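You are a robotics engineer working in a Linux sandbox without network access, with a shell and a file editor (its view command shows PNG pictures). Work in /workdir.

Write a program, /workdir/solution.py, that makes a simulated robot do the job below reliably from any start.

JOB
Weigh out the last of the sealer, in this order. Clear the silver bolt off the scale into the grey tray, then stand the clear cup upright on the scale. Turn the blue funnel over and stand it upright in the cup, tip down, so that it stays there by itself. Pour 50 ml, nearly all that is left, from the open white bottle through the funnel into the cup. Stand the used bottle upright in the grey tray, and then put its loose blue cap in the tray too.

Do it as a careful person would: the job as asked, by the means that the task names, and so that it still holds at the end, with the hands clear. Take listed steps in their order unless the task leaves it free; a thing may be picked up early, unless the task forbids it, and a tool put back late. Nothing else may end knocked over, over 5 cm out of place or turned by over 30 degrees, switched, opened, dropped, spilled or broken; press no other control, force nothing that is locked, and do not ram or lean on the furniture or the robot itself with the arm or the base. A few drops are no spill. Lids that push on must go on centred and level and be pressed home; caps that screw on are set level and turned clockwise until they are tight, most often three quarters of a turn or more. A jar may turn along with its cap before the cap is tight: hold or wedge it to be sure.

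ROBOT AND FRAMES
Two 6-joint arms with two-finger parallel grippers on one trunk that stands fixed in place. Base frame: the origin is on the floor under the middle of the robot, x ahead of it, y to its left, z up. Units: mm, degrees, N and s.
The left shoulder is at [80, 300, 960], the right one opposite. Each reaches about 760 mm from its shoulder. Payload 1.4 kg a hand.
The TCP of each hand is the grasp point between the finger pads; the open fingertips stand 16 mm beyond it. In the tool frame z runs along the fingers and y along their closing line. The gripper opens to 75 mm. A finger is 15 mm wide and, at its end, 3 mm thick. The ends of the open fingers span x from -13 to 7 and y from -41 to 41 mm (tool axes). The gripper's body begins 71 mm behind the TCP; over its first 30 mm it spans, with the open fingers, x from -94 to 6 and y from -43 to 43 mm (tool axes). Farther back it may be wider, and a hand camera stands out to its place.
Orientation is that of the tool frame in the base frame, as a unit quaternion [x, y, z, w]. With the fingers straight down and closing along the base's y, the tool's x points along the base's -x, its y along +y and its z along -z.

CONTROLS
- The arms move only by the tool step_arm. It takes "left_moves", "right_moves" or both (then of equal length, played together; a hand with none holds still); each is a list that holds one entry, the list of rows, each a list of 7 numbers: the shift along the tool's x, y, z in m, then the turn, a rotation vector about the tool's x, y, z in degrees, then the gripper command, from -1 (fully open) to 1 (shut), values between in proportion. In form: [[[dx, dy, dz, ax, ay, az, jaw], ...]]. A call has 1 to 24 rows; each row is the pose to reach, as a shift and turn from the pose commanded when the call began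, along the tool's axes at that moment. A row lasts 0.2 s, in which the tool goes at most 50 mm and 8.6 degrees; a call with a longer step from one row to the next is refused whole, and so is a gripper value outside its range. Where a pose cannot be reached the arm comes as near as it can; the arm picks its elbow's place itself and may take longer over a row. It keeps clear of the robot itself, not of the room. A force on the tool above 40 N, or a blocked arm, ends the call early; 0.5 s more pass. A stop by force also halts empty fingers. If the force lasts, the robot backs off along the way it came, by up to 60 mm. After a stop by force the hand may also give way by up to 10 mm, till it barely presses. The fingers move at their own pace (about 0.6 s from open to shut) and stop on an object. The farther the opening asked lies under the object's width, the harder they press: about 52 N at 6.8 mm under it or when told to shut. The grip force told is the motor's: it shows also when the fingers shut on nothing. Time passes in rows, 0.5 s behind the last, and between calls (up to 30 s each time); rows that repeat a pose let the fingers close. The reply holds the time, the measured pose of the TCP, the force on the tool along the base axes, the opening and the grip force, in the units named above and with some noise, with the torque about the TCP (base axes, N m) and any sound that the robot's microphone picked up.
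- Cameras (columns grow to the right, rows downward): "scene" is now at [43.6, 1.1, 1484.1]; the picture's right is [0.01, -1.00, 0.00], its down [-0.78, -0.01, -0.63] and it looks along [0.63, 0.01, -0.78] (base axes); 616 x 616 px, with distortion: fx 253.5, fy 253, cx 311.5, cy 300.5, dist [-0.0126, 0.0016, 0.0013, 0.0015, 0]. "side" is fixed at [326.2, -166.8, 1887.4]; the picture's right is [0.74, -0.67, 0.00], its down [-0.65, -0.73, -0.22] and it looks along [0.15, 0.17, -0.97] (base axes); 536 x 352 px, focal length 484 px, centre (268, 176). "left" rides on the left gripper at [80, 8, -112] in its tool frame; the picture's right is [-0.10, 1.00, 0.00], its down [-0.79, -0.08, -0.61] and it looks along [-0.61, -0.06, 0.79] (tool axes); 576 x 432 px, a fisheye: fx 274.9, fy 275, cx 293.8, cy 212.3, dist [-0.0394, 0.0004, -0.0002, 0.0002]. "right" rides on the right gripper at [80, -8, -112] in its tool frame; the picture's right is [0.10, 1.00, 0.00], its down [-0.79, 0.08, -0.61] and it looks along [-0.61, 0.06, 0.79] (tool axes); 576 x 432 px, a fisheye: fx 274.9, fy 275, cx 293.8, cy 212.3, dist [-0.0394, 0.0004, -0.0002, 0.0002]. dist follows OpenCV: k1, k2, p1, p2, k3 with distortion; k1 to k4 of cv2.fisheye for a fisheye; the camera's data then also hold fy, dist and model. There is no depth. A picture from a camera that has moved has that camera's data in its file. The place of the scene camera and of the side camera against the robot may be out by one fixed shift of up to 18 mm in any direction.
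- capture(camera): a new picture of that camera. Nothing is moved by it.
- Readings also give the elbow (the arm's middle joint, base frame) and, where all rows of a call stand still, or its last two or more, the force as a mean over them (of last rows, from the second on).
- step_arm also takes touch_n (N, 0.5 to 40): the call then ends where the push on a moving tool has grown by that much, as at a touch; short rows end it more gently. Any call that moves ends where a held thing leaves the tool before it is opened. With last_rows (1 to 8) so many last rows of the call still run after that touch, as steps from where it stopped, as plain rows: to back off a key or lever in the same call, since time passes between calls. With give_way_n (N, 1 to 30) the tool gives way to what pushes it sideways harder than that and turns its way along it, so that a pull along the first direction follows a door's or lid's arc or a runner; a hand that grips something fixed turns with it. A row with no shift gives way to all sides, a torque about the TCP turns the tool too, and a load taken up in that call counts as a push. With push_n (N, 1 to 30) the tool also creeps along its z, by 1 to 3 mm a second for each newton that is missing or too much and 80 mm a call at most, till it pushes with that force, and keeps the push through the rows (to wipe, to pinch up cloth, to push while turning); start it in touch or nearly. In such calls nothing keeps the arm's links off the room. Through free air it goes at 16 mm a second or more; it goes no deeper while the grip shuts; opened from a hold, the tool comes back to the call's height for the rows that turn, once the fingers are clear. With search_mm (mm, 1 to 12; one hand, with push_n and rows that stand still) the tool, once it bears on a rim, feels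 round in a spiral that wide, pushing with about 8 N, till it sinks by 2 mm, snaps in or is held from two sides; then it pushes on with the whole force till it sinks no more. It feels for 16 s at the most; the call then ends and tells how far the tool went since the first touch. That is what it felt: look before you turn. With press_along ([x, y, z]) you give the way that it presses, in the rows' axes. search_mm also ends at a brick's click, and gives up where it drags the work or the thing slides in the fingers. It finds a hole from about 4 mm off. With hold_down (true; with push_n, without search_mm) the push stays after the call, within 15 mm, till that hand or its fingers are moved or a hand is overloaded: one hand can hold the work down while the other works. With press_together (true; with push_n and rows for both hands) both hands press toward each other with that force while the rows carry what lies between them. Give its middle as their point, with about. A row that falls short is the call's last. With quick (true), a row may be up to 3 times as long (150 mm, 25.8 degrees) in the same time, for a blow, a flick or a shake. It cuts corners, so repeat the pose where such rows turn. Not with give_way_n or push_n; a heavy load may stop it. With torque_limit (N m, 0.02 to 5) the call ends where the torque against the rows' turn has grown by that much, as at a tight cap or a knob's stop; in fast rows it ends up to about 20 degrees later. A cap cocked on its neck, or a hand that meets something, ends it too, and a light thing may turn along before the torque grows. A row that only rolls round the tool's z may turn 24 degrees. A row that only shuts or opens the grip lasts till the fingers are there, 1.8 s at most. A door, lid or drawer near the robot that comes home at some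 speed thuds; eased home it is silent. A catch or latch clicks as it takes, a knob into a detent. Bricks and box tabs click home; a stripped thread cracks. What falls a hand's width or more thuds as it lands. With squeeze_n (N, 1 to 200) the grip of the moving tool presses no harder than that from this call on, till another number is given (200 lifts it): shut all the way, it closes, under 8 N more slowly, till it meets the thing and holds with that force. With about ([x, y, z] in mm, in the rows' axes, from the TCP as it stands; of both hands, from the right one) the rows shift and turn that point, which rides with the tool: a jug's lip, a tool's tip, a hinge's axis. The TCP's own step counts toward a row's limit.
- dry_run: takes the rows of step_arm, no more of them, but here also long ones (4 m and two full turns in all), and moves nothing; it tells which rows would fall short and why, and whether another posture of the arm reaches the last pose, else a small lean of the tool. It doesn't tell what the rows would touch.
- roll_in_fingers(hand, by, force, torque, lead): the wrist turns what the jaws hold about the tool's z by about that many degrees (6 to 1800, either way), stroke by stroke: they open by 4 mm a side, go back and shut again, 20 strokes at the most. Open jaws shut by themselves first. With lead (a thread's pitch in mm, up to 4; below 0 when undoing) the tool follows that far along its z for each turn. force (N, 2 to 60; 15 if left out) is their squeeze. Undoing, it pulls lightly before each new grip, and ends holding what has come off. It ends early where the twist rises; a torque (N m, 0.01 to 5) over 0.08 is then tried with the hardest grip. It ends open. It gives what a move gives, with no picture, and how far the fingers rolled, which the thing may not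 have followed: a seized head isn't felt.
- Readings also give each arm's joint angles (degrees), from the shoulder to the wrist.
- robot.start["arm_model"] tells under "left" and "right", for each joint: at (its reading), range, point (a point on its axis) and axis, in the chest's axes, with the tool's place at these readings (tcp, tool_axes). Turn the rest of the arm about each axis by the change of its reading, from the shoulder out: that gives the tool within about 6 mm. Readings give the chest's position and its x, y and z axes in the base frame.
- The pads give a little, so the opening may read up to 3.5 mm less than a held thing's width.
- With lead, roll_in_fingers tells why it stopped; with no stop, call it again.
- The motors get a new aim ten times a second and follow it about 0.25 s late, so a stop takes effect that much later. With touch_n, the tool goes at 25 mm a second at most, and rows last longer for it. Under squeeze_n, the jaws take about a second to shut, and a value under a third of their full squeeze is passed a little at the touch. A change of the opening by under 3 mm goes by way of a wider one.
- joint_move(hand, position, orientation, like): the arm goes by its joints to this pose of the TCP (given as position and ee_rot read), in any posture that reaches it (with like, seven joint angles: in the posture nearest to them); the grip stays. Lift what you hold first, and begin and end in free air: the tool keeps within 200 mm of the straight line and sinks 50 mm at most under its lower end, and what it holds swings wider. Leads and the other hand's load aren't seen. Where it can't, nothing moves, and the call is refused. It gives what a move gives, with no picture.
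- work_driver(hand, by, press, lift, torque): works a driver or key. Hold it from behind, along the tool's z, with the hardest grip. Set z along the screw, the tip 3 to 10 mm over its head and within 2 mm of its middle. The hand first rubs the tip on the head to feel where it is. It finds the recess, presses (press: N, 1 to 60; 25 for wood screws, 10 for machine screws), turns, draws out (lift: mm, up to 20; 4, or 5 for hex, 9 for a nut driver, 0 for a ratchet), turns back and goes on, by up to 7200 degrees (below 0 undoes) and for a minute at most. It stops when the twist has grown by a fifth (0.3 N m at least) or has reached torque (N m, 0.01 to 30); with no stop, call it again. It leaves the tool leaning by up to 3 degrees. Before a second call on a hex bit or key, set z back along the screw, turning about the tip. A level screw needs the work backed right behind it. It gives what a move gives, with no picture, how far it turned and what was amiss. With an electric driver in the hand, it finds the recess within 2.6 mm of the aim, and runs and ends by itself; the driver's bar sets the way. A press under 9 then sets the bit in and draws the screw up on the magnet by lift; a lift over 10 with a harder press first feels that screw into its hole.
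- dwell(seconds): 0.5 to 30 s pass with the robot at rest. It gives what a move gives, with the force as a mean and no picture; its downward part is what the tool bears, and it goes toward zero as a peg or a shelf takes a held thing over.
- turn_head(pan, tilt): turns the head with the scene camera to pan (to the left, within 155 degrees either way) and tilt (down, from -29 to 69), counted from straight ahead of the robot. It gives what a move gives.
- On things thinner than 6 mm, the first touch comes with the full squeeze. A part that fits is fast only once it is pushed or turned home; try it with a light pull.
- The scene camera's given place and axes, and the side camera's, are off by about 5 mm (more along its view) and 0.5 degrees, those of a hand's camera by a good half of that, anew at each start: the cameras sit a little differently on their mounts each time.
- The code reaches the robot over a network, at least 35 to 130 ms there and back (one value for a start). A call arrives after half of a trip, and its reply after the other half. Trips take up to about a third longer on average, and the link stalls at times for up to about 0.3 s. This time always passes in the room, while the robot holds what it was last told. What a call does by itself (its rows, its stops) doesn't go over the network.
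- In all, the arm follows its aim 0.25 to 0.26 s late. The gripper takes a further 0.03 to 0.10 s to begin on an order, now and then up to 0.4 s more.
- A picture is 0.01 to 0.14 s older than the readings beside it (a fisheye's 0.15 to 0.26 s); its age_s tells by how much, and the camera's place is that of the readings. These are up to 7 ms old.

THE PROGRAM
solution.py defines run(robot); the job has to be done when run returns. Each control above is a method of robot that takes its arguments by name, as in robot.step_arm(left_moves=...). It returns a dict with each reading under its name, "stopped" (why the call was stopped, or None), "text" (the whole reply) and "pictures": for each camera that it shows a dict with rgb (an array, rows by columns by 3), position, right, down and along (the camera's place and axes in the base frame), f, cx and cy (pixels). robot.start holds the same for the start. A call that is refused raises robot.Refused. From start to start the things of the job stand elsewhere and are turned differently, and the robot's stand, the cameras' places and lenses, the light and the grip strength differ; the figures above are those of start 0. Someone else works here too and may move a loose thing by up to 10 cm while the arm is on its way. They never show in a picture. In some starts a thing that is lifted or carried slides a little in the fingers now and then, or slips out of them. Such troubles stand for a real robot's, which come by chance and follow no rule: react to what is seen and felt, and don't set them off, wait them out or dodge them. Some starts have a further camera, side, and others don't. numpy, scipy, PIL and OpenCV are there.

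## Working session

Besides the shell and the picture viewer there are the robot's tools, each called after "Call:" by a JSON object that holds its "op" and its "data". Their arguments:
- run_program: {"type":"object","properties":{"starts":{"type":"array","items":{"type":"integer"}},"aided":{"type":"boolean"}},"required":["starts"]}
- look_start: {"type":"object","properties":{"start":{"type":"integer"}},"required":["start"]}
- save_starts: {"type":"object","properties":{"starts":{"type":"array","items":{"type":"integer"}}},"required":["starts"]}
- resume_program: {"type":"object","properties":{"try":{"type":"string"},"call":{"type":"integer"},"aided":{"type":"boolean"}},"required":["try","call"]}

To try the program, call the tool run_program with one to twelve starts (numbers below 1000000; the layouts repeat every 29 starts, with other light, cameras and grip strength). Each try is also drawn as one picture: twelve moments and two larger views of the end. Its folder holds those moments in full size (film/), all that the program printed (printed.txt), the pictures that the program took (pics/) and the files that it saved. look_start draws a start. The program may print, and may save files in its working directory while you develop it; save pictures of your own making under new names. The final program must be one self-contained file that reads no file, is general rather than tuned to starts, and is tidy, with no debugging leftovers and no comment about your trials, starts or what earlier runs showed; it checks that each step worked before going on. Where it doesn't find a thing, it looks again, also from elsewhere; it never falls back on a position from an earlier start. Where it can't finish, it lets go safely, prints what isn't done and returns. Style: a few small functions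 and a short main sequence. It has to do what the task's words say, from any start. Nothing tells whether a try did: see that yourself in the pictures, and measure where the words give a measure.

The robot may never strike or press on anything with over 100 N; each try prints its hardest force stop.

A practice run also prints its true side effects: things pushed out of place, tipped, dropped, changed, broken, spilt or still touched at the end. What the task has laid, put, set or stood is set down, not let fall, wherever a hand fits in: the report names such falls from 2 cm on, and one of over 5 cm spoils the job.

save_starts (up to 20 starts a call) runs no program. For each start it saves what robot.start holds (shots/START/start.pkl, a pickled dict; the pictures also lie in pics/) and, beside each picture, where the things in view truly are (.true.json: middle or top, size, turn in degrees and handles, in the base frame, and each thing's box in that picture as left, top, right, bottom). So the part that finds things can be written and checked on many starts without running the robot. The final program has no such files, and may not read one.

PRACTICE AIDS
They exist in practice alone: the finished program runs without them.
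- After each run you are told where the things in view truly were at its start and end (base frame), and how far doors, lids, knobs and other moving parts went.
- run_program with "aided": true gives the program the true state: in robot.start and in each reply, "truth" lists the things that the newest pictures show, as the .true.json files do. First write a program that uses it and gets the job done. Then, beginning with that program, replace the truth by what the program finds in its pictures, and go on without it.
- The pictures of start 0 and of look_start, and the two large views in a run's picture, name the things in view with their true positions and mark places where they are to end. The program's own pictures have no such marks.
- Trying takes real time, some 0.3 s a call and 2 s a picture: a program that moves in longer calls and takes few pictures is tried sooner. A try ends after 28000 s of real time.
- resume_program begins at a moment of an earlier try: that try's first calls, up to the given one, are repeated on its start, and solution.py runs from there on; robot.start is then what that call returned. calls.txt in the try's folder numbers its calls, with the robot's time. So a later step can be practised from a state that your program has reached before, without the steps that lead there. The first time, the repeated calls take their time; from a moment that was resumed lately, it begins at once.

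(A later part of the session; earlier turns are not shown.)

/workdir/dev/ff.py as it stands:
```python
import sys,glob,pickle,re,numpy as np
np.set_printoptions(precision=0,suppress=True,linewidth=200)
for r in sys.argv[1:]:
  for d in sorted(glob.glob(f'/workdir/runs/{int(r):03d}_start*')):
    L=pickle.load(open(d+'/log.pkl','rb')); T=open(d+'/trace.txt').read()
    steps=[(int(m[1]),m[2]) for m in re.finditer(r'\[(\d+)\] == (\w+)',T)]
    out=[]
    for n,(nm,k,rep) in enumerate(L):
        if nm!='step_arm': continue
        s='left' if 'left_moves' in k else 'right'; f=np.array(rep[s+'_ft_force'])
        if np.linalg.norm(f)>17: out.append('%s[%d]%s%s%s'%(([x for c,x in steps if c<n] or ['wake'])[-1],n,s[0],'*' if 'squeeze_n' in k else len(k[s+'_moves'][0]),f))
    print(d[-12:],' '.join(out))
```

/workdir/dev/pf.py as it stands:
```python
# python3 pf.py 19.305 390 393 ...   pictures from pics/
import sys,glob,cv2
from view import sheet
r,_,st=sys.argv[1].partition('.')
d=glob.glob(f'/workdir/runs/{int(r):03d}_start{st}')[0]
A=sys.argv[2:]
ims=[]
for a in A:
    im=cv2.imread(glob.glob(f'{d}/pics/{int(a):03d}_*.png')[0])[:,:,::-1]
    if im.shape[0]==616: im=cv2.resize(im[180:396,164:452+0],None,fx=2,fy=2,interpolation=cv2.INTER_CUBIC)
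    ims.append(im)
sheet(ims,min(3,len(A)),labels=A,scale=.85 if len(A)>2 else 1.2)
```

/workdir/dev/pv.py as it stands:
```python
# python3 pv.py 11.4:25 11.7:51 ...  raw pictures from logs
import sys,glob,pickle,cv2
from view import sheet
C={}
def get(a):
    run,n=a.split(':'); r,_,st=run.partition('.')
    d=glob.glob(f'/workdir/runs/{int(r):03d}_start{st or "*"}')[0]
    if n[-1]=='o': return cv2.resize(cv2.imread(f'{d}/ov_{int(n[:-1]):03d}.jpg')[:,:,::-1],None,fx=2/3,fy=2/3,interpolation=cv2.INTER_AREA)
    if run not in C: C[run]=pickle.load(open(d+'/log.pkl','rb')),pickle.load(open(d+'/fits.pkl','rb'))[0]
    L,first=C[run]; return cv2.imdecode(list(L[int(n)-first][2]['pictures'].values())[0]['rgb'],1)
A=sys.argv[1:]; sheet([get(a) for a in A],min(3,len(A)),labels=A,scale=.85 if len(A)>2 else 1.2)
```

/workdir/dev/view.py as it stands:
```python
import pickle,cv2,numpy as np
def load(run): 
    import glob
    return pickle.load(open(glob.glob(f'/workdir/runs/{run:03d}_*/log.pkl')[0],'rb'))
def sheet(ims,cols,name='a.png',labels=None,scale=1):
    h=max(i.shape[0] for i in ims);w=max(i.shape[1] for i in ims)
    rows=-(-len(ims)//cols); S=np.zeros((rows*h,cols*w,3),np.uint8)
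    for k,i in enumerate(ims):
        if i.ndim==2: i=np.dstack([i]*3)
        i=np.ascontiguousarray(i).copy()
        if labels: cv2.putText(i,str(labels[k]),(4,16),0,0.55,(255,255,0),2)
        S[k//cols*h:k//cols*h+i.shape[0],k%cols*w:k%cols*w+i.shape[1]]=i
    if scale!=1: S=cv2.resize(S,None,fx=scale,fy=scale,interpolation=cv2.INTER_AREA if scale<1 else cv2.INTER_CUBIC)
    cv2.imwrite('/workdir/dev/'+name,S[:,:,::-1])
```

Call:
{"op": "run_program", "data": {"starts": [304,305,308,310], "aided": true}}

```text
start 304: the program ran to its end; ended at 500 s after 343 calls; force stops 0; side effects: none; picture: runs/020_start304/film.png
truly, at the start (base frame, mm): bolt middle [485.0, 100.0, 827.0], turned -166.0 degrees; scrap tray middle [576.0, -101.0, 822.0], turned 90.0 degrees; mixing cup middle [360.0, 230.0, 835.0], turned -90.0 degrees; kitchen scale pan top [538.0, 100.0, 818.0], turned -90.0 degrees; funnel middle [500.0, 290.0, 862.0], turned -90.0 degrees; laminate sealer bottle middle [345.0, -91.0, 884.0], turned 134.0 degrees; lid middle [360.0, 20.0, 808.0], turned -90.0 degrees; kitchen scale middle [520.0, 100.0, 809.0], turned -90.0 degrees; kitchen scale tare button middle [434.0, 45.0, 819.0], slid to -0.0 (shut 0.0, open 2.0); toggle clamp lever middle [679.0, -247.0, 917.0], turned to -0.0 degrees (shut 0.0, open 62.0); thick router burr middle [600.0, 515.0, 833.0], turned -90.0 degrees; burr stand middle [600.0, 530.0, 815.0], turned -90.0 degrees; slim router burr middle [600.0, 545.0, 833.0], turned -90.0 degrees; medium router burr middle [600.0, 575.0, 833.0], turned -90.0 degrees; spindle tool middle [740.0, 191.0, 867.0], turned 0.0 degrees; carbon offcut middle [765.0, -429.0, 911.0], turned -90.0 degrees
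truly, at the end (base frame, mm): bolt middle [586.0, -103.0, 813.0], turned -159.0 degrees; scrap tray middle [576.0, -102.0, 822.0], turned 90.0 degrees; mixing cup middle [533.0, 91.0, 853.0], turned -101.0 degrees; kitchen scale pan top [538.0, 100.0, 818.0], turned -90.0 degrees; funnel middle [526.0, 101.0, 884.0], turned 147.0 degrees; laminate sealer bottle middle [607.0, -157.0, 888.0], turned 81.0 degrees; lid middle [572.0, -55.0, 812.0], turned -109.0 degrees; toggle clamp lever middle [679.0, -247.0, 917.0], turned to -0.0 degrees (shut 0.0, open 62.0); kitchen scale middle [520.0, 100.0, 809.0], turned -90.0 degrees; kitchen scale tare button middle [434.0, 45.0, 819.0], slid to -0.0 (shut 0.0, open 2.0); thick router burr middle [600.0, 515.0, 833.0], turned -90.0 degrees; slim router burr middle [600.0, 545.0, 833.0], turned -90.0 degrees; burr stand middle [600.0, 530.0, 815.0], turned -90.0 degrees; medium router burr middle [600.0, 575.0, 833.0], turned -90.0 degrees
truly, parts that move: kitchen scale tare button slides from 0 (shut) to 2 (open) mm: -0 at the start, -0 to -0 on the way, -0 at the end; toggle clamp lever turns from 0 (shut) to 62 (open) degrees: -0 at the start, -0 to -0 on the way, -0 at the end; toggle clamp arm turns from -1 (shut) to 100 (open) degrees: 0 at the start, 0 to 0 on the way, 0 at the end
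[290] The scale has gained 50 g of sealer.
[343] end cpu 124

start 305: the program ran to its end; ended at 609 s after 404 calls; force stops 0; side effects: none; picture: runs/020_start305/film.png
truly, at the start (base frame, mm): bolt middle [516.0, 18.0, 827.0], turned 46.0 degrees; scrap tray middle [576.0, -317.0, 822.0], turned -69.0 degrees; mixing cup middle [360.0, 180.0, 835.0], turned -90.0 degrees; kitchen scale pan top [538.0, 50.0, 818.0], turned -90.0 degrees; funnel middle [500.0, 240.0, 862.0], turned -90.0 degrees; laminate sealer bottle middle [426.0, -253.0, 884.0], turned 3.0 degrees; lid middle [360.0, -30.0, 808.0], turned -90.0 degrees; thick router burr middle [600.0, 465.0, 833.0], turned -90.0 degrees; burr stand middle [600.0, 480.0, 815.0], turned -90.0 degrees; slim router burr middle [600.0, 495.0, 833.0], turned -90.0 degrees; kitchen scale middle [520.0, 50.0, 809.0], turned -90.0 degrees; medium router burr middle [600.0, 525.0, 833.0], turned -90.0 degrees; kitchen scale tare button middle [434.0, -5.0, 819.0], slid to -0.0 (shut 0.0, open 2.0); spindle tool middle [740.0, 141.0, 867.0], turned 0.0 degrees; toggle clamp lever middle [679.0, -297.0, 917.0], turned to -0.0 degrees (shut 0.0, open 62.0)
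truly, at the end (base frame, mm): bolt middle [553.0, -327.0, 811.0], turned 18.0 degrees; scrap tray middle [575.0, -315.0, 822.0], turned -69.0 degrees; mixing cup middle [539.0, 45.0, 853.0], turned -97.0 degrees; kitchen scale pan top [538.0, 50.0, 818.0], turned -90.0 degrees; funnel middle [536.0, 59.0, 884.0], turned 124.0 degrees; laminate sealer bottle middle [572.0, -375.0, 888.0], turned -43.0 degrees; lid middle [540.0, -285.0, 812.0], turned -116.0 degrees; toggle clamp lever middle [679.0, -297.0, 917.0], turned to -0.0 degrees (shut 0.0, open 62.0); thick router burr middle [600.0, 465.0, 833.0], turned -90.0 degrees; slim router burr middle [600.0, 495.0, 833.0], turned -90.0 degrees; burr stand middle [600.0, 480.0, 815.0], turned -90.0 degrees; medium router burr middle [600.0, 525.0, 833.0], turned -90.0 degrees; kitchen scale middle [520.0, 50.0, 809.0], turned -90.0 degrees; kitchen scale tare button middle [434.0, -5.0, 819.0], slid to -0.0 (shut 0.0, open 2.0)
truly, parts that move: kitchen scale tare button slides from 0 (shut) to 2 (open) mm: -0 at the start, -0 to -0 on the way, -0 at the end; toggle clamp lever turns from 0 (shut) to 62 (open) degrees: -0 at the start, -0 to -0 on the way, -0 at the end; toggle clamp arm turns from -1 (shut) to 100 (open) degrees: 0 at the start, 0 to 0 on the way, 0 at the end
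[15] Trouble: the bolt is out of sight
[348] The scale has gained 51 g of sealer.
[404] end cpu 170

start 308: the program ran to its end; ended at 586 s after 418 calls; force stops 0; side effects: none; picture: runs/020_start308/film.png
truly, at the start (base frame, mm): bolt middle [632.0, 130.0, 827.0], turned -42.0 degrees; scrap tray middle [619.0, -220.0, 822.0], turned 157.0 degrees; mixing cup middle [460.0, 230.0, 835.0], turned -90.0 degrees; kitchen scale pan top [638.0, 100.0, 818.0], turned -90.0 degrees; funnel middle [600.0, 290.0, 862.0], turned -90.0 degrees; laminate sealer bottle middle [430.0, -198.0, 884.0], turned -73.0 degrees; lid middle [460.0, 20.0, 808.0], turned -90.0 degrees; kitchen scale tare button middle [534.0, 45.0, 819.0], slid to -0.0 (shut 0.0, open 2.0); kitchen scale middle [620.0, 100.0, 809.0], turned -90.0 degrees; thick router burr middle [700.0, 515.0, 833.0], turned -90.0 degrees; burr stand middle [700.0, 530.0, 815.0], turned -90.0 degrees; toggle clamp lever middle [779.0, -247.0, 917.0], turned to -0.0 degrees (shut 0.0, open 62.0); slim router burr middle [700.0, 545.0, 833.0], turned -90.0 degrees; medium router burr middle [700.0, 575.0, 833.0], turned -90.0 degrees
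truly, at the end (base frame, mm): bolt middle [583.0, -238.0, 813.0], turned -25.0 degrees; scrap tray middle [618.0, -220.0, 822.0], turned 157.0 degrees; mixing cup middle [617.0, 81.0, 853.0], turned -101.0 degrees; kitchen scale pan top [638.0, 100.0, 818.0], turned -90.0 degrees; funnel middle [616.0, 93.0, 884.0], turned 120.0 degrees; laminate sealer bottle middle [659.0, -266.0, 888.0], turned -95.0 degrees; lid middle [609.0, -188.0, 812.0], turned -104.0 degrees; kitchen scale tare button middle [534.0, 45.0, 819.0], slid to -0.0 (shut 0.0, open 2.0)
truly, parts that move: kitchen scale tare button slides from 0 (shut) to 2 (open) mm: -0 at the start, -0 to -0 on the way, -0 at the end; toggle clamp lever turns from 0 (shut) to 62 (open) degrees: -0 at the start, -0 to -0 on the way, -0 at the end; toggle clamp arm turns from -1 (shut) to 100 (open) degrees: 0 at the start, 0 to 0 on the way, 0 at the end
[360] The scale has gained 53 g of sealer.
[418] end cpu 143

start 310: the program ran to its end; ended at 502 s after 362 calls; force stops 0; side effects: none; picture: runs/020_start310/film.png
truly, at the start (base frame, mm): bolt middle [471.0, 66.0, 827.0], turned -147.0 degrees; scrap tray middle [555.0, -275.0, 822.0], turned 63.0 degrees; mixing cup middle [360.0, 130.0, 835.0], turned -90.0 degrees; kitchen scale pan top [538.0, 0.0, 818.0], turned -90.0 degrees; funnel middle [500.0, 190.0, 862.0], turned -90.0 degrees; laminate sealer bottle middle [329.0, -190.0, 884.0], turned 3.0 degrees; lid middle [360.0, -80.0, 808.0], turned -90.0 degrees; thick router burr middle [600.0, 415.0, 833.0], turned -90.0 degrees; burr stand middle [600.0, 430.0, 815.0], turned -90.0 degrees; slim router burr middle [600.0, 445.0, 833.0], turned -90.0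 degrees; kitchen scale tare button middle [434.0, -55.0, 819.0], slid to -0.0 (shut 0.0, open 2.0); toggle clamp lever middle [679.0, -347.0, 917.0], turned to -0.0 degrees (shut 0.0, open 62.0); kitchen scale middle [520.0, 0.0, 809.0], turned -90.0 degrees; spindle tool middle [740.0, 91.0, 867.0], turned 0.0 degrees; black router burr middle [740.0, -69.0, 850.0], turned 0.0 degrees; toggle clamp arm middle [818.0, -347.0, 916.0], turned to 0.0 degrees (shut -1.0, open 100.0)
truly, at the end (base frame, mm): bolt middle [564.0, -292.0, 813.0], turned 168.0 degrees; scrap tray middle [552.0, -279.0, 822.0], turned 62.0 degrees; mixing cup middle [540.0, -2.0, 853.0], turned -93.0 degrees; kitchen scale pan top [538.0, 0.0, 818.0], turned -90.0 degrees; funnel middle [539.0, 12.0, 884.0], turned 103.0 degrees; laminate sealer bottle middle [542.0, -346.0, 888.0], turned -67.0 degrees; lid middle [582.0, -269.0, 812.0], turned 177.0 degrees; thick router burr middle [600.0, 415.0, 833.0], turned -90.0 degrees; toggle clamp lever middle [679.0, -347.0, 917.0], turned to -0.0 degrees (shut 0.0, open 62.0); slim router burr middle [600.0, 445.0, 833.0], turned -90.0 degrees; burr stand middle [600.0, 430.0, 815.0], turned -90.0 degrees; medium router burr middle [600.0, 475.0, 833.0], turned -90.0 degrees; kitchen scale tare button middle [434.0, -55.0, 819.0], slid to -0.0 (shut 0.0, open 2.0)
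truly, parts that move: kitchen scale tare button slides from 0 (shut) to 2 (open) mm: -0 at the start, -0 to -0 on the way, -0 at the end; toggle clamp lever turns from 0 (shut) to 62 (open) degrees: -0 at the start, -0 to -0 on the way, -0 at the end; toggle clamp arm turns from -1 (shut) to 100 (open) degrees: 0 at the start, 0 to 0 on the way, 0 at the end
[297] The scale has gained 50 g of sealer.
[362] end cpu 140
```

```bash
cd /workdir/dev && python3 ev.py 20; python3 ff.py 20; awk -F'[][]' '$2<=30' ../runs/020_start305/trace.txt | grep -v moved | cut -c1-200; grep -A22 "== stow_cap" ../runs/020_start305/trace.txt | cut -c1-200; ls ../runs/019_start304/pics/*.png | head -50 | xargs -n1 basename | tr '\n' ' '; echo; ls ../runs/019_start308/pics/*.png | head -30 | xargs -n1 basename | tr '\n' ' '; grep -h "left the tool\|slipped" ../runs/01[1-8]*/printed.txt /dev/null -H | grep Trouble | cut -c1-150
```

```text
start304 |CLEAR_BOLT r+bolt(8) |STAND_CUP l+cup(61) |STAND_FUNNEL l+funnel(16) r+funnel(8) |SEAT_FUNNEL |POUR r+bottle(64) [278]funnel[1,2,-1] |STOW_BOTTLE |STOW_CAP r+cap(33) END funnel 180.0 cup [13. -9.] 

start305 |CLEAR_BOLT [13]bolt[-10,65,0] [14]bolt[-1,16,0] |CLEAR_BOLT r+bolt(8) [44]bolt[-3,1,0] t0>2 [58]boltv[4,-5,-9] t16>60 [59]bolt[-4,2,0] |STAND_CUP l+cup(62) |STAND_FUNNEL l+funnel(16) r+funnel(7) |SEAT_FUNNEL [145]funnelv[0,1,-2] |POUR r+bottle(64) [168]bottle[-1,2,0] |STOW_BOTTLE [364]bottlev[2,0,-1] t2>0 |STOW_CAP r+cap(33) [387]cap[0,6,0] [396]tray[0,2,0] END funnel 180.0 cup [19. -4.] 

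start308 |CLEAR_BOLT l+bolt(8) [20]bolt[0,2,0] [30]boltv[0,1,-1] t2>0 r+bolt(56) [51]bolt[-2,0,0] [60]boltv[-1,-2,-1] t16>0 |STAND_CUP l+cup(61) |STAND_FUNNEL l+funnel(16) r+funnel(8) |SEAT_FUNNEL [150]funnel[1,1,-2] |POUR r+bottle(65) |STOW_BOTTLE |STOW_CAP r+cap(32) [406]capv[-1,0,-1] t3>0 END funnel 180.0 cup [ -4. -19.] 

start310 |CLEAR_BOLT r+bolt(8) |STAND_CUP l+cup(62) |STAND_FUNNEL l+funnel(16) r+funnel(7) |SEAT_FUNNEL |POUR r+bottle(65) |STOW_BOTTLE |STOW_CAP r+cap(32) [338]bottle[0,-2,0] [347]bolt[-3,-3,0] [347]tray[-3,-3,0] [347]bottle[-10,-13,0] [350]bolt[-5,-6,0] [350]bottle[-4,-1,1] t0>2 [350]capv[0,0,-8] [351]bottle[1,3,-1] t2>0 END funnel 179.0 cup [20. -2.] 

020_start304 
020_start305 
020_start308 pour[176]r18[-13. -11.  -5.]
020_start310 
[4] locate scale 1 50 0.66 [0. 0. 0.] False
[4] locate funnel 1 50 0.66 [-1.6 -6.5  0.5] False
[4] locate bottle 1 50 0.51 [-0.1 11.2  0. ] False
[4] locate tray 1 50 0.59 [-12.1  17.9   0.5] False
[4] locate cap 1 50 0.79 [4.4 3.2 0. ] False
[4] locate cup 1 50 0.79 [-0.1 -4.5  0. ] False
[8] locate bottle 3 50 0.56 [0.3 0.9 0. ] False
[8] locate tray 3 50 0.61 [-3.9  3.7  0.5] False
[8] locate cap 3 50 0.81 [0.3 0.6 0. ] False
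[8] locate cup 3 50 0.84 [-0.   0.4  0. ] False
[8] locate bolt 3 4 0.87 [-2.3  2.3 -0.5] -1
[9] == clear_bolt cpu 28
[12] locate bolt 1 9 0.88 [-1.3  0.3 -0.5] 2
[12] look r err [-17.9   8.7  10.6] [ 2.9 -4.2  0.5] gap 36.1 sca 0.82/0.9 (0 0 0); fun 0.75/1.0 (1 -0 1); cup 0.90/1.0 (0 1 0); bol 0.36/1.0 (-1 0 -0)
[13]       true bolt [506.  83. 827.] tilt 0 yaw 77.0
[14]       true bolt [505.  99. 827.] tilt 0 yaw 78.0
[15] locate bolt 1 9 0.22 [ -95.4 -147.6  -18.5] -12
[15] look r err [-15.6   9.   10.8] [ 2.9 -4.2  0.5] gap 36.1 sca 0.71/0.9 (0 0 0); fun 0.71/0.9 (1 -0 1); cap 0.56/0.2 (0 1 0); cup 0.65/1.0 (0 1 0); bol 0.00/1.0 (10 -81 -0)
[15] Trouble: the bolt is out of sight
[27] look l err [-5.   7.5  3.6] [ 2.1 -2.5 -1.3] gap 75.0 sca 0.76/1.0 (0 0 0); tra 0.66/1.0 (-4 3 1); fun 0.80/1.0 (1 -1 1); bot 0.60/1.0 (0 1 0); cap 0.82/1.0 (0 0 0); cup 0.75/1.0 (-0 0 0); bol 0.
[29] look r err [-14.7  -0.3  13.1] [-0.5 -6.4  0.6] gap 75.0 sca 0.76/1.0 (0 0 0); tra 0.54/0.9 (-4 4 1); fun 0.61/1.0 (1 -0 1); bot 0.53/1.0 (-0 1 0); cap 0.76/1.0 (0 1 0); cup 0.95/1.0 (0 1 0); bol
[29] locate bolt 3 9 0.85 [-2.3 -5.5 -0.5] 183
[29] == clear_bolt cpu 51
[371] == stow_cap cpu 148
[372] moved [-0.1 -0.2 -3.1] [-0.2  0.4 -0.1]
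[374] look r err [-18.3  15.7  13.5] [ 3.4 -4.4  0.6] gap 60.0 sca 0.72/0.9 (0 0 0); tra 0.81/0.3 (1 -1 1); fun 0.57/0.4 (0 2 1) t179/180; cap 0.73/1.0 (1 1 0); cup 0.57/0.7 (1 1 0)
[375] moved [-0.6 -0.2 -4.4] [-0.5  0.2  0.2]
[377] look r err [-16.4  15.4  14.2] [ 3.5 -4.2  0.8] gap 60.0 sca 0.66/0.7 (0 0 0); tra 0.75/0.3 (1 -2 1); cap 0.67/1.0 (2 2 0); cup 0.41/0.4 (1 0 0)
[378] moved [ 0.1 -1.2 -2.5] [-0.5  0.4 -0.3]
[381] locate cap 2 9 0.49 [2.5 2.9 0. ] False
[381] look r err [-16.1  14.7  14.8] [ 3.5 -3.9  0.9] gap 60.0 sca 0.60/0.7 (0 0 0); tra 0.61/0.1 (1 -2 1); cap 0.50/1.0 (3 3 0); cup 0.47/0.3 (1 0 0)
[382] moved [ 0.3 -0.9  2.3] [-0.3  0.4 -0.2]
[386] settle () 5 [ 0.2 -0.7  2.1] [-0.1 -0.2 -0.2]
[387]       true lid [360. -24. 808.] tilt 0 yaw -90.0
[389]       true lid [356. -27. 835.] tilt 1 yaw -89.0
[389] moved [-0.4  1.2 -0.8] [-0.2 -0.   0.1]
[390]       true lid [ 549. -280.  864.] tilt 1 yaw -115.0
[390] moved [-0.2  0.5 -1.4] [-0.1  0.2  0.1]
[392] look r err [-14.3   5.2  15.5] [ 0.5 -5.4  1. ] gap 32.7 sca 0.83/0.4 (0 0 0); tra 0.53/0.7 (2 -3 1); fun 0.60/0.6 (1 1 1) t179/180; bot 0.56/0.8 (2 -1 -1); cap 0.15/0.6 (-0 -6 -1) t1/1; cup 0.3
[393]       true lid [ 540. -286.  868.] tilt 0 yaw -116.0
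[393] moved [ 0.2  1.1 -3.3] [-0.   0.2  0.2]
[394]       true lid [ 538. -286.  821.] tilt 0 yaw -116.0
[394] moved [-1.2  1.2 -1. ] [-0.   0.4  0.2]
[394] settle (2,) 1 [-1.2  1.2 -1. ] [-0.   0.4  0.2]
[395]       true lid [ 541. -286.  812.] tilt 1 yaw -116.0
[395] moved [1.8 1.1 0.9] [-0.  -0.3  0.2]
000_left.png 000_right.png 000_scene.png 000_side.png 005_scene.png 008_left.png 010_right.png 011_scene.png 015_right.png 019_right.png 023_right.png 035_left.png 044_scene.png 046_left.png 048_right.png 052_right.png 056_right.png 060_right.png 073_right.png 083_right.png 087_scene.png 090_left.png 093_left.png 094_scene.png 097_left.png 100_left.png 104_left.png 105_scene.png 115_left.png 127_left.png 130_scene.png 133_left.png 136_left.png 139_left.png 149_left.png 152_right.png 157_right.png 166_right.png 173_right.png 176_right.png 179_right.png 189_scene.png 191_left.png 193_right.png 196_right.png 199_right.png 203_right.png 211_right.png 215_right.png 220_left.png 
000_left.png 000_right.png 000_scene.png 000_side.png 005_scene.png 008_left.png 010_right.png 011_scene.png 015_left.png 019_left.png 022_left.png 031_left.png 036_right.png 041_scene.png 043_left.png 045_right.png 049_right.png 053_right.png 056_right.png 065_right.png 074_right.png 078_scene.png 081_left.png 084_left.png 088_left.png 096_left.png 109_left.png 110_scene.png 113_scene.png 116_left.png ../runs/011_start9/printed.txt:[98] Trouble: the left arm stopped: stopped in row 5 (left hand): the held thing left the tool; the commanded pose is n
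../runs/012_start21/printed.txt:[55] Trouble: the right arm stopped: stopped in row 8 (right hand): the held thing left the tool; the commanded pose i
../runs/014_start12/printed.txt:[24] Trouble: the right arm stopped: stopped in row 9 (right hand): the held thing left the tool; the commanded pose i
../runs/014_start12/printed.txt:[52] Trouble: the right arm stopped: stopped in row 5 (right hand): the held thing left the tool; the commanded pose i
../runs/016_start144/printed.txt:[422] Trouble: the right arm stopped: stopped in row 1 (right hand): the held thing left the tool; the commanded pose
../runs/016_start144/printed.txt:[448] Trouble: the right arm stopped: stopped in row 1 (right hand): the held thing left the tool; the commanded pose
../runs/018_start144/printed.txt:[362] Trouble: the right arm stopped: stopped in row 16 (right hand): the held thing left the tool; the commanded pos
```

```bash
cd /workdir/dev && python3 pf.py 19.304 19 23 35 44 48 60; cp a.png b.png;  python3 pf.py 19.308 19 22 31 36 41 45; grep -A60 "== stow_cap" ../runs/020_start310/trace.txt | cut -c1-220 | tail -45
```

```text
[324] look r err [ 2.5  5.1 -1.1] [-1.6 -0.1  0.3] gap 60.0 sca 0.59/0.5 (0 0 0); tra 0.66/0.6 (-1 -5 1); cap 0.57/1.0 (1 1 0); cup 0.87/0.1 (2 -2 0)
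[325] moved [-1.7 -0.1 -0. ] [-0.3  0.5 -0. ]
[326] settle () 2 [-1.2 -0.5  0.4] [-0.3  0.3 -0.2]
[329]       true lid [358. -82. 836.] tilt 1 yaw -90.0
[329] moved [ 0.2 -1.3 -0.4] [ 0.2  0.2 -0.2]
[330]       true lid [ 562. -237.  871.] tilt 0 yaw -135.0
[330] moved [ 0.6 -1.5  1.6] [-0.1  0.  -0.1]
[333] locate tray 2 9 0.53 [ 11.6 -33.2   0.5] False
[333] look r err [ 0.1  8.2 -1.2] [-1.1  0.7  0.4] gap 32.4 sca 0.73/0.3 (0 0 0); tra 0.38/0.3 (10 -33 1); fun 0.70/0.2 (1 1 1) t179/180; bot 0.11/1.0 (-45 21 -1); cap 0.54/0.6 (0 -1 -1); cup 0.46/0.5 (1 -1 0)
[334]       true lid [ 585. -270.  872.] tilt 1 yaw 176.0
[334] moved [1.  0.6 0.3] [ 0.4  0.  -0.3]
[337] locate tray 2 9 0.52 [-3.8 -4.5  0.5] False
[337] look r err [-0.9  9.7  1.5] [-1.1  1.1  0.7] gap 32.4 tra 0.82/0.6 (-3 -3 1); bot 0.45/0.5 (-1 -0 -1); cap 0.59/0.6 (-1 -1 1) t0/1; bol 0.09/1.0 (6 -3 -2)
[338]       true laminate sealer bottle [ 555. -335.  888.] tilt 0 yaw -72.0
[338]       true lid [ 557. -240.  867.] tilt 0 yaw -135.0
[338] moved [-0.8 -0.3 -2.1] [-0.1  0.3  0.1]
[341] locate tray 2 9 0.49 [ -0.6 -24.4   0.5] False
[341] look r err [ 0.5  7.2 -0.9] [-1.5  1.  -0. ] gap 32.4 sca 0.90/0.3 (0 0 0); tra 0.19/0.3 (-1 -24 1); fun 0.72/0.2 (1 1 1) t179/180; bot 0.08/0.9 (-56 33 -1); cap 0.52/0.6 (1 1 -0) t1/0; cup 0.44/0.5 (1 0 0)
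[342]       true lid [ 583. -268.  872.] tilt 1 yaw 177.0
[342] moved [-1.7 -0.1  0.7] [ 0.2 -0.1 -0.1]
[345] locate tray 2 9 0.62 [ 2.2 -2.8  0.5] False
[345] look r err [1.7 8.4 1.6] [-1.5  0.9  0.3] gap 32.4 tra 0.79/0.6 (-0 -4 1); bot 0.18/0.4 (5 2 -1); cap 0.61/0.6 (2 -2 1) t0/1; bol 0.19/1.0 (11 -3 -2)
[346]       true lid [ 582. -269.  868.] tilt 0 yaw 177.0
[346] moved [-0.4 -1.  -0.9] [-0.  -0.1 -0.2]
[347]       true bolt [ 569. -286.  813.] tilt 0 yaw 166.0
[347]       true scrap tray [ 552. -278.  822.] tilt 0 yaw 62.0
[347]       true laminate sealer bottle [ 545. -348.  888.] tilt 0 yaw -73.0
[347]       true lid [ 583. -269.  823.] tilt 1 yaw 176.0
[347] moved [ 1.4 -0.6  3.3] [-0.1 -0.8 -0.3]
[348]       true lid [ 582. -269.  820.] tilt 1 yaw 177.0
[348] settle (2,) 2 [ 0.2 -0.4  0.2] [ 0.1 -0.2 -0.2]
[349] moved [ 0.8 -0.  10.1] [-0.1 -0.5  0.1]
[350]       true bolt [ 564. -292.  813.] tilt 0 yaw 168.0
[350]       true laminate sealer bottle [ 541. -349.  889.] tilt 2 yaw -70.0
[350]       true lid [ 582. -269.  812.] tilt 0 yaw 177.0
[351]       true laminate sealer bottle [ 542. -346.  888.] tilt 0 yaw -67.0
[351] moved [-1.9  1.2 -2.1] [0.  0.6 0.1]
[352] moved [-0.9  0.7  0. ] [ 0.  -0.1  0.1]
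[355] locate cap 2 9 0.68 [ 6.3 -0.7 -1.5] False
[355] look r err [ 4.  10.8  1.8] [-1.4  0.9  0.7] gap 44.4 tra 0.70/0.7 (2 -0 1); bot 0.15/0.5 (18 13 -1); cap 0.72/1.0 (7 -1 -1); bol 0.21/0.8 (18 6 -2)
[356] moved [-1.5  0.9  1.4] [-0.  -0.1 -0.1]
[360] look l err [-2.8 10.9  0.3] [-1.4  0.4  3.3] gap 74.9 sca 0.66/0.9; tra 0.66/0.8 (2 -1 1); fun 0.66/0.6 (1 0 1) t179/180; bot 0.19/1.0 (18 12 -1); cap 0.54/1.0 (7 -2 -1); cup 0.80/0.8 (0 -1 0); bol 0.29/0.6 (18 6 -
[362] look r err [ 5.4 14.3  1.2] [-1.2  0.6  1.1] gap 74.4 sca 0.68/0.9; tra 0.50/0.9 (2 -1 1); fun 0.55/0.5 (0 1 1) t179/180; bot 0.39/0.9 (18 11 -1); cap 0.21/1.0 (7 -2 -1); cup 0.75/0.8 (0 -0 0); bol 0.02/0.6 (18 6 -
[362] locate bottle 3 9 0.46 [ 3.6 -2.2 -1.5] False
[362] end cpu 140
```

View /workdir/dev/b.png

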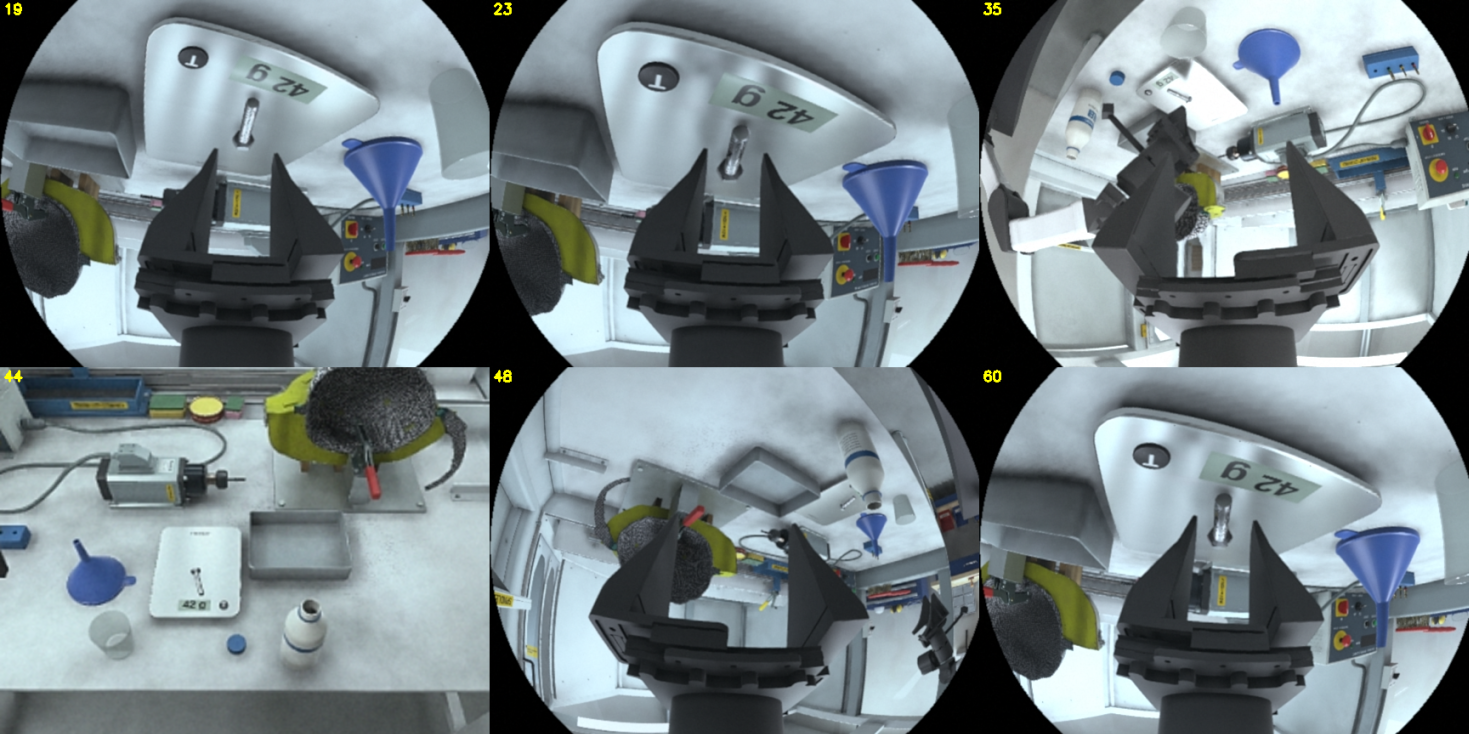

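View /workdir/dev/a.png

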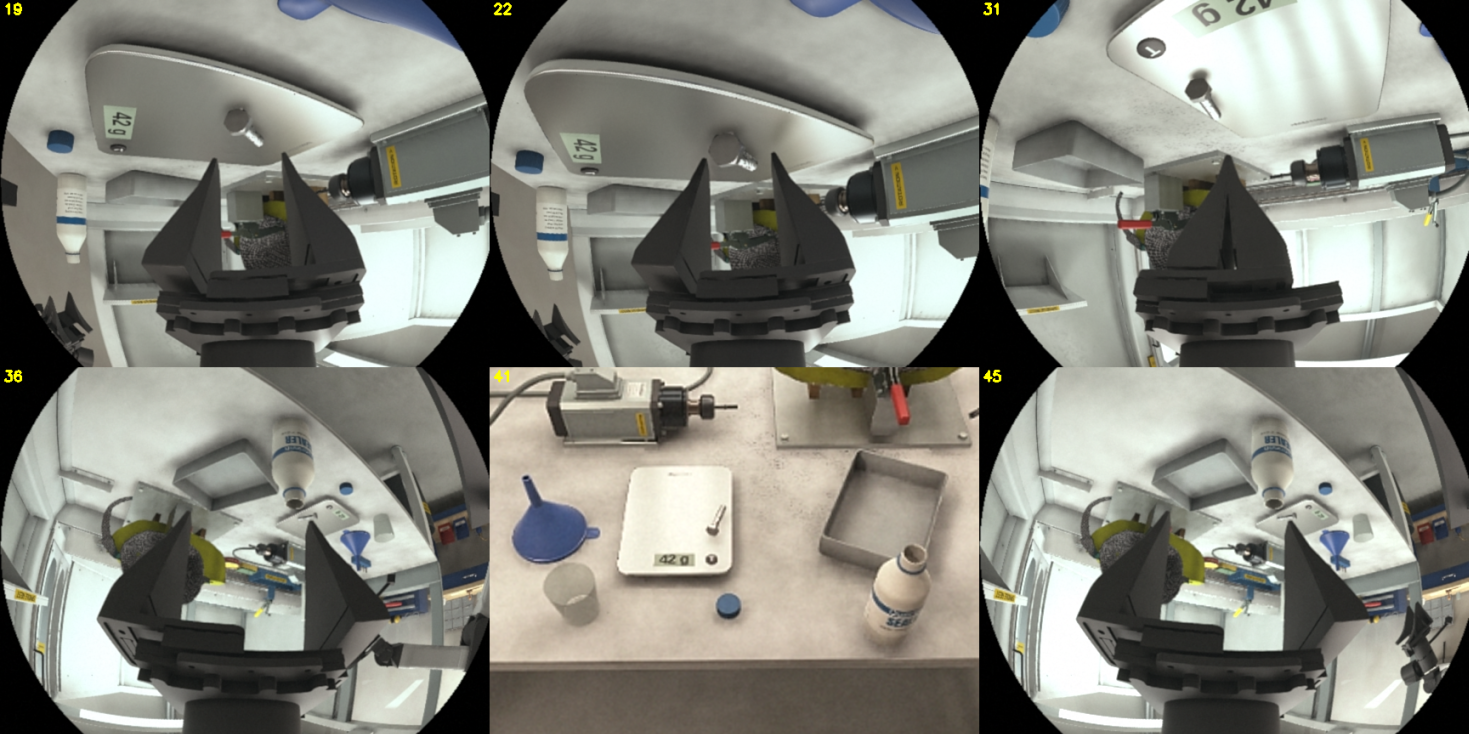

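```bash
cd /workdir/dev && ls ../runs/020_start310/ov_3* | xargs -n1 basename | tr '\n' ' '; python3 pv.py 20.310:332o 20.310:336o 20.310:340o 20.310:344o 20.310:354o 20.310:333; grep -B22 "== stow_cap" ../runs/020_start310/trace.txt | grep -v moved | cut -c1-220
```

```text
ov_303.jpg ov_312.jpg ov_318.jpg ov_321.jpg ov_324.jpg ov_332.jpg ov_336.jpg ov_340.jpg ov_344.jpg ov_354.jpg ov_360.jpg ov_362.jpg [294] look l err [-1.3 12.6  0.1] [-0.4  0.7  3.5] gap 74.9 sca 0.58/0.9 (0 0 0); tra 0.76/0.9 (2 -7 1); fun 0.71/0.2 (1 -0 1) t179/180; bot 0.13/0.1 (0 -3 -7) t70/71; cap 0.79/1.0 (0 -2 0); cup 0.67/0.7 (1 -2 0); bol 0.
[294] read 92 tilt 70.0
[297] look l err [-1.3 12.6  0.1] [-0.4  0.7  3.5] gap 74.9 sca 0.63/0.9 (0 0 0); tra 0.77/0.9 (2 -7 1); fun 0.71/0.2 (1 -0 1) t179/180; bot 0.18/0.1 (0 -2 -7) t70/71; cap 0.81/1.0 (0 -2 0); cup 0.68/0.7 (1 -2 0); bol 0.
[297] read 92 tilt 70.0
[297] The scale has gained 50 g of sealer.
[300] == stow_bottle cpu 110
[301]       true laminate sealer bottle [ 553. -338.  947.] tilt 1 yaw -70.0
[303] look r err [ 1.5  4.6 -4.9] [-0.5  0.8  0.4] gap 64.3 tra 0.89/0.3 (-1 -5 1); bot 0.68/0.5 (0 -5 0) t1/1; bol 0.04/0.3 (8 -5 -2)
[304]       true laminate sealer bottle [ 552. -333.  945.] tilt 1 yaw -70.0
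[305]       true laminate sealer bottle [ 551. -332.  893.] tilt 1 yaw -69.0
[306]       true laminate sealer bottle [ 554. -332.  897.] tilt 0 yaw -69.0
[306] settle (2,) 2 [-0.6 -0.5  0.8] [ 0.  -0.4  0.2]
[307]       true laminate sealer bottle [ 555. -333.  888.] tilt 0 yaw -70.0
[312] look r err [ 4.6  6.2 -6.6] [-0.6  0.6  0.4] gap 74.9 sca 0.89/0.2 (0 0 0); tra 0.82/0.5 (-1 -5 1); fun 0.72/0.3 (1 -0 1) t179/180; bot 0.75/0.8 (-0 -3 -1); cup 0.13/0.2 (1 -2 0); bol 0.01/0.7 (8 -5 -2)
[315] == stow_cap cpu 115
```

View /workdir/dev/a.png

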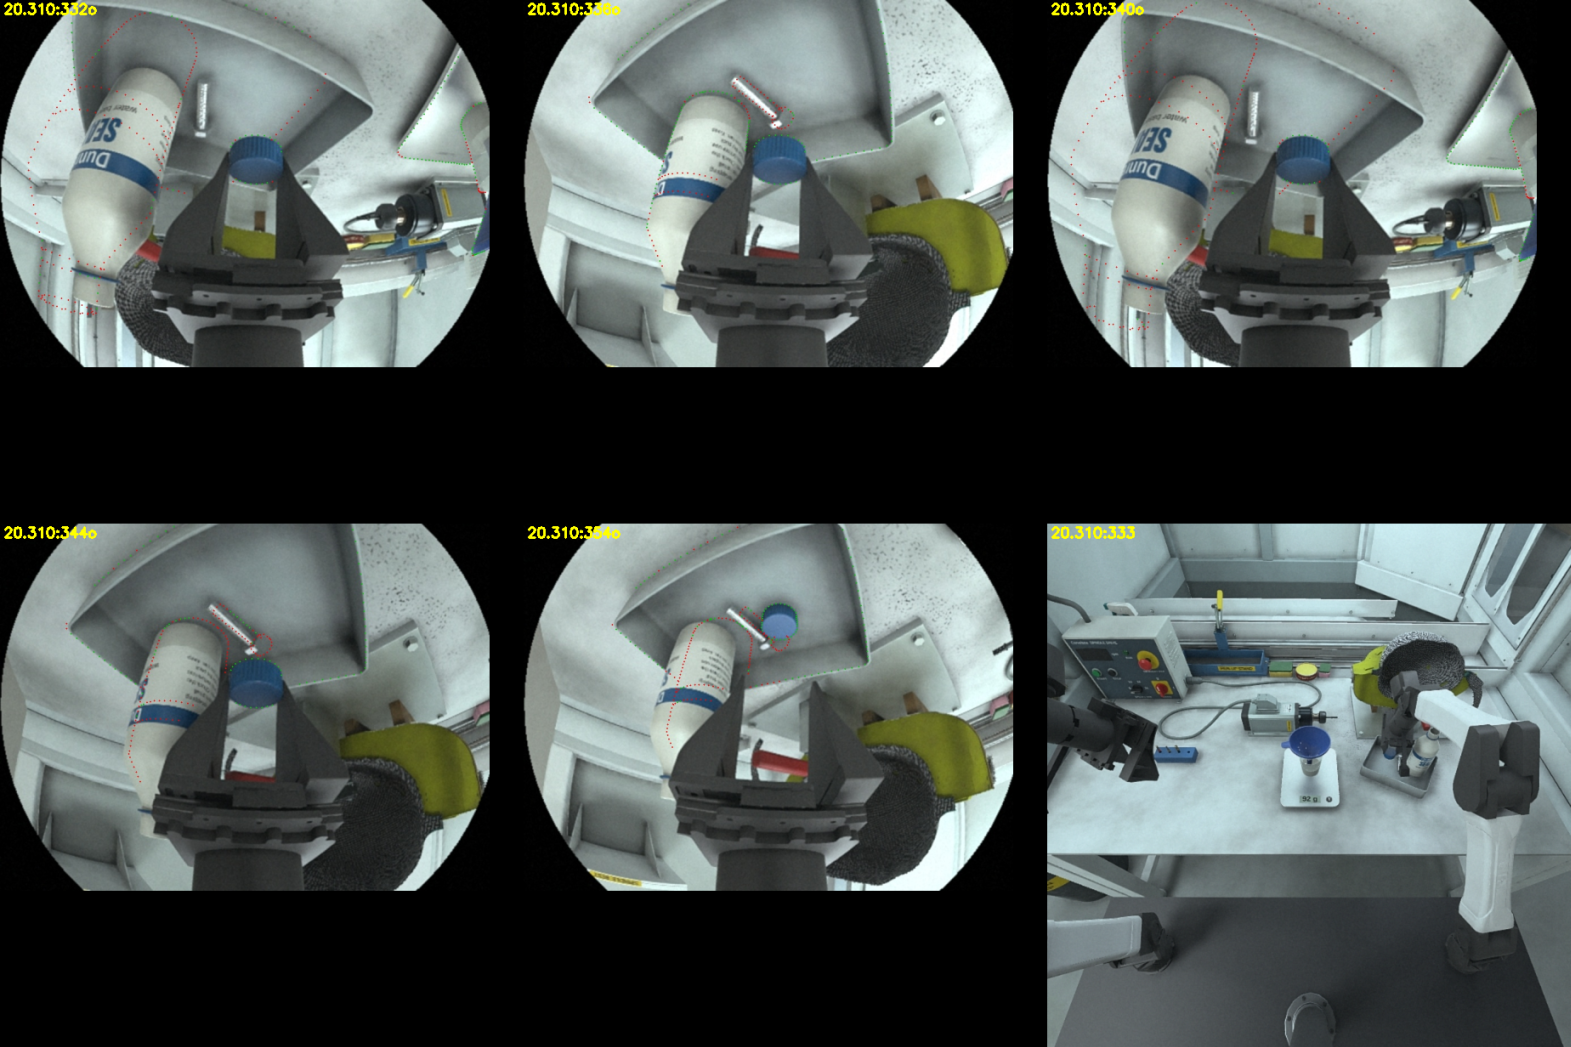

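```bash
cd /workdir/dev && cat g1.py; ls; grep -h "locate \(tray\|scale\) [12] 9" ../runs/01[4-8]*/trace.txt ../runs/020*/trace.txt /dev/null -H | sed 's/..\/runs\///; s/trace.txt://' | cut -c1-120
```

```text
import glob,sys,pickle,time
exec(compile(''.join(open(f).read() for f in sorted(glob.glob('p[0-9]_*.py'))),'sol','exec'))
np.set_printoptions(precision=2,suppress=True,linewidth=200)
NAMES={scale:'kitchen scale',tray:'scrap tray',funnel:'funnel',bottle:'laminate sealer bottle',cap:'lid',cup:'mixing cup',bolt:'bolt'}
def load(d): return pickle.load(open(d+'/log.pkl','rb'))
def viewof(L,n):
    p=dict(list(L[n][2]['pictures'].values())[0]); p['rgb']=cv2.imdecode(p['rgb'],1); return View(p)
def tpose(t):
    T=pose([*t["centre"][:2], t["foot_top_z"][0]], turn("z", t["yaw"])) @ pose([-10.5 * (t["name"] == "funnel"), 0, 0])
    return T@pose((-29,0,8.5),turn('y',90)) if t['name']=='bolt' else T
def scores(view,thing,poses,shifts):
    found=[]
    for T in poses:
        rows = thing.outline(view.T[:3, 3], T); rows = rows[::len(rows) // 60 + 1]
        fit = view.edges(view.soft, view.pixels(rows[:, :3] + shifts[:, None]), view.trace(rows)[1], rows)[1].mean(1)
        found.append((fit.max(), moved(T, shifts[fit.argmax()])))
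    return sorted(found,key=lambda x:-x[0])
if __name__=='__main__':
  for d in sorted(glob.glob('../runs/01[456]_*')):
    L=load(d); v=viewof(L,4); tt={t['name']:t for t in L[0][2]['truth']}; o=[]
    for th in (bottle,cup,cap):
        T0=tpose(tt[NAMES[th]]); f=scores(v,th,[resting(th,p,0) for p in WHOLE_BENCH],square(48,4))
        good=[(k,round(float(s),2)) for k,(s,T) in enumerate(f) if size((T-T0)[:2,3])<35]; bad=[round(float(s),2) for s,T in f if size((T-T0)[:2,3])>35]
        o.append(f'{th.name} {good[:1]} {bad[0]} {bad[4]}')
    print(d[8:],*o)
Ts4.pkl
a.png
b.png
b1.py
b2.py
bb.py
bd.py
bs
build.py
bv1.py
bz.py
c1.py
c2.py
c3.py
c4.py
d_log.py
ds
dsl.py
dz.py
e1.py
e2.py
e3.pkl
e3.py
ed.py
ev.py
f1.py
ff.py
final_a.py
fo.py
fv.py
g1.py
g2.py
g3.py
g4.py
g5.py
geo.py
hb.py
j1.py
j2.py
j3.py
j4.py
j5.py
k1.py
k2.py
kin.py
m2.py
m3.py
m4.py
m5.py
m6.py
m7.py
masks.pkl
mk.sh
mkb.py
mkds.py
mock.py
o1
o1.old
o2
o2.old
o3
old1
old2
old3
old4
old5
ov.py
p1_geometry.py
p2_things.py
p3_vision.py
p4_arm.py
p5_look.py
p6_task.py
patches.pkl
pf.py
pr.py
pv.py
pz.py
q.py
r1.py
r2.py
r3.py
r4.py
r5.py
r6.py
r7.py
r8.py
rb.py
rect6.pkl
rp.py
s1.py
s2.py
s3.py
s4.py
sl.py
t1.py
t2.py
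t3.py
tr.py
tx.py
v0.py
view.py
views.pkl
w1.py
w2.py
w3.py
w4.py
w5.py
w6.py
w7.py
w8.py
w9.py
wake.pkl
x1.py
x_body.py
x_collect.py
x_pour.py
x_spill.py
xbase.py
y1.py
y2.py
y3.py
014_start10/[30] locate tray 2 9 0.66 [-3.7  0.1  0.5] False
014_start10/[367] locate tray 2 9 0.64 [ 4.  -1.1  0.5] False
014_start14/[349] locate tray 2 9 0.43 [-6.7 -1.8  0.5] False
014_start20/[465] locate tray 2 9 0.54 [-7.7 -1.   0.5] False
014_start26/[355] locate tray 2 9 0.64 [ 2.4 -1.1  0.5] False
014_start3/[438] locate tray 2 9 0.42 [-7.  -7.4  0.5] False
014_start3/[442] locate tray 2 9 0.50 [-5.5  0.8  0.5] False
014_start3/[446] locate tray 2 9 0.51 [ 7.4 -3.   0.5] False
014_start4/[253] locate tray 2 9 0.63 [ 0.4 -0.7  0.5] False
014_start60/[417] locate tray 2 9 0.63 [-1.9 -4.8  0.5] False
014_start60/[421] locate tray 2 9 0.50 [-7.1 20.9  0.5] False
015_start116/[327] locate tray 2 9 0.53 [4.4 0.1 0.5] False
015_start117/[328] locate tray 2 9 0.59 [2.9 2.7 0.5] False
015_start117/[332] locate tray 2 9 0.42 [0.6 9.5 0.5] False
015_start123/[60] locate tray 2 9 0.65 [-2.  -4.   0.5] False
015_start123/[364] locate tray 2 9 0.58 [-2.6 -5.4  0.5] False
015_start125/[499] locate tray 2 9 0.64 [-0.6 -1.1  0.5] False
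015_start129/[319] locate tray 2 9 0.56 [-2.  -1.4  0.5] False
015_start129/[323] locate tray 2 9 0.55 [-6.4 -2.6  0.5] False
015_start132/[379] locate tray 2 9 0.54 [-1.8 -1.9  0.5] False
015_start135/[365] locate tray 2 9 0.48 [2.6 3.7 0.5] False
016_start125/[370] locate tray 2 9 0.63 [-0.  -1.8  0.5] False
016_start138/[318] locate tray 2 9 0.56 [ 5.2 -5.9  0.5] False
016_start144/[481] locate tray 2 9 0.54 [1.6 1.3 0.5] False
016_start146/[320] locate tray 2 9 0.52 [2.3 2.4 0.5] False
016_start147/[347] locate tray 2 9 0.63 [ 1.5 -2.7  0.5] False
016_start158/[368] locate tray 2 9 0.59 [ 2.8 -0.5  0.5] False
018_start144/[395] locate tray 2 9 0.57 [ 2.6 -3.2  0.5] False
018_start191/[319] locate tray 2 9 0.48 [-5.9 -0.7  0.5] False
018_start214/[342] locate tray 2 9 0.66 [ 1.9 -2.7  0.5] False
018_start217/[354] locate tray 2 9 0.50 [-0.7 -2.7  0.5] False
018_start29/[339] locate tray 2 9 0.55 [-0.1 -1.9  0.5] False
020_start304/[331] locate tray 2 9 0.44 [-3.7 -0.8  0.5] False
020_start305/[51] locate tray 2 9 0.61 [-1.1 -0.7  0.5] False
020_start308/[402] locate tray 2 9 0.52 [ 7.7 -0.3  0.5] False
020_start310/[333] locate tray 2 9 0.53 [ 11.6 -33.2   0.5] False
020_start310/[337] locate tray 2 9 0.52 [-3.8 -4.5  0.5] False
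020_start310/[341] locate tray 2 9 0.49 [ -0.6 -24.4   0.5] False
020_start310/[345] locate tray 2 9 0.62 [ 2.2 -2.8  0.5] False
```

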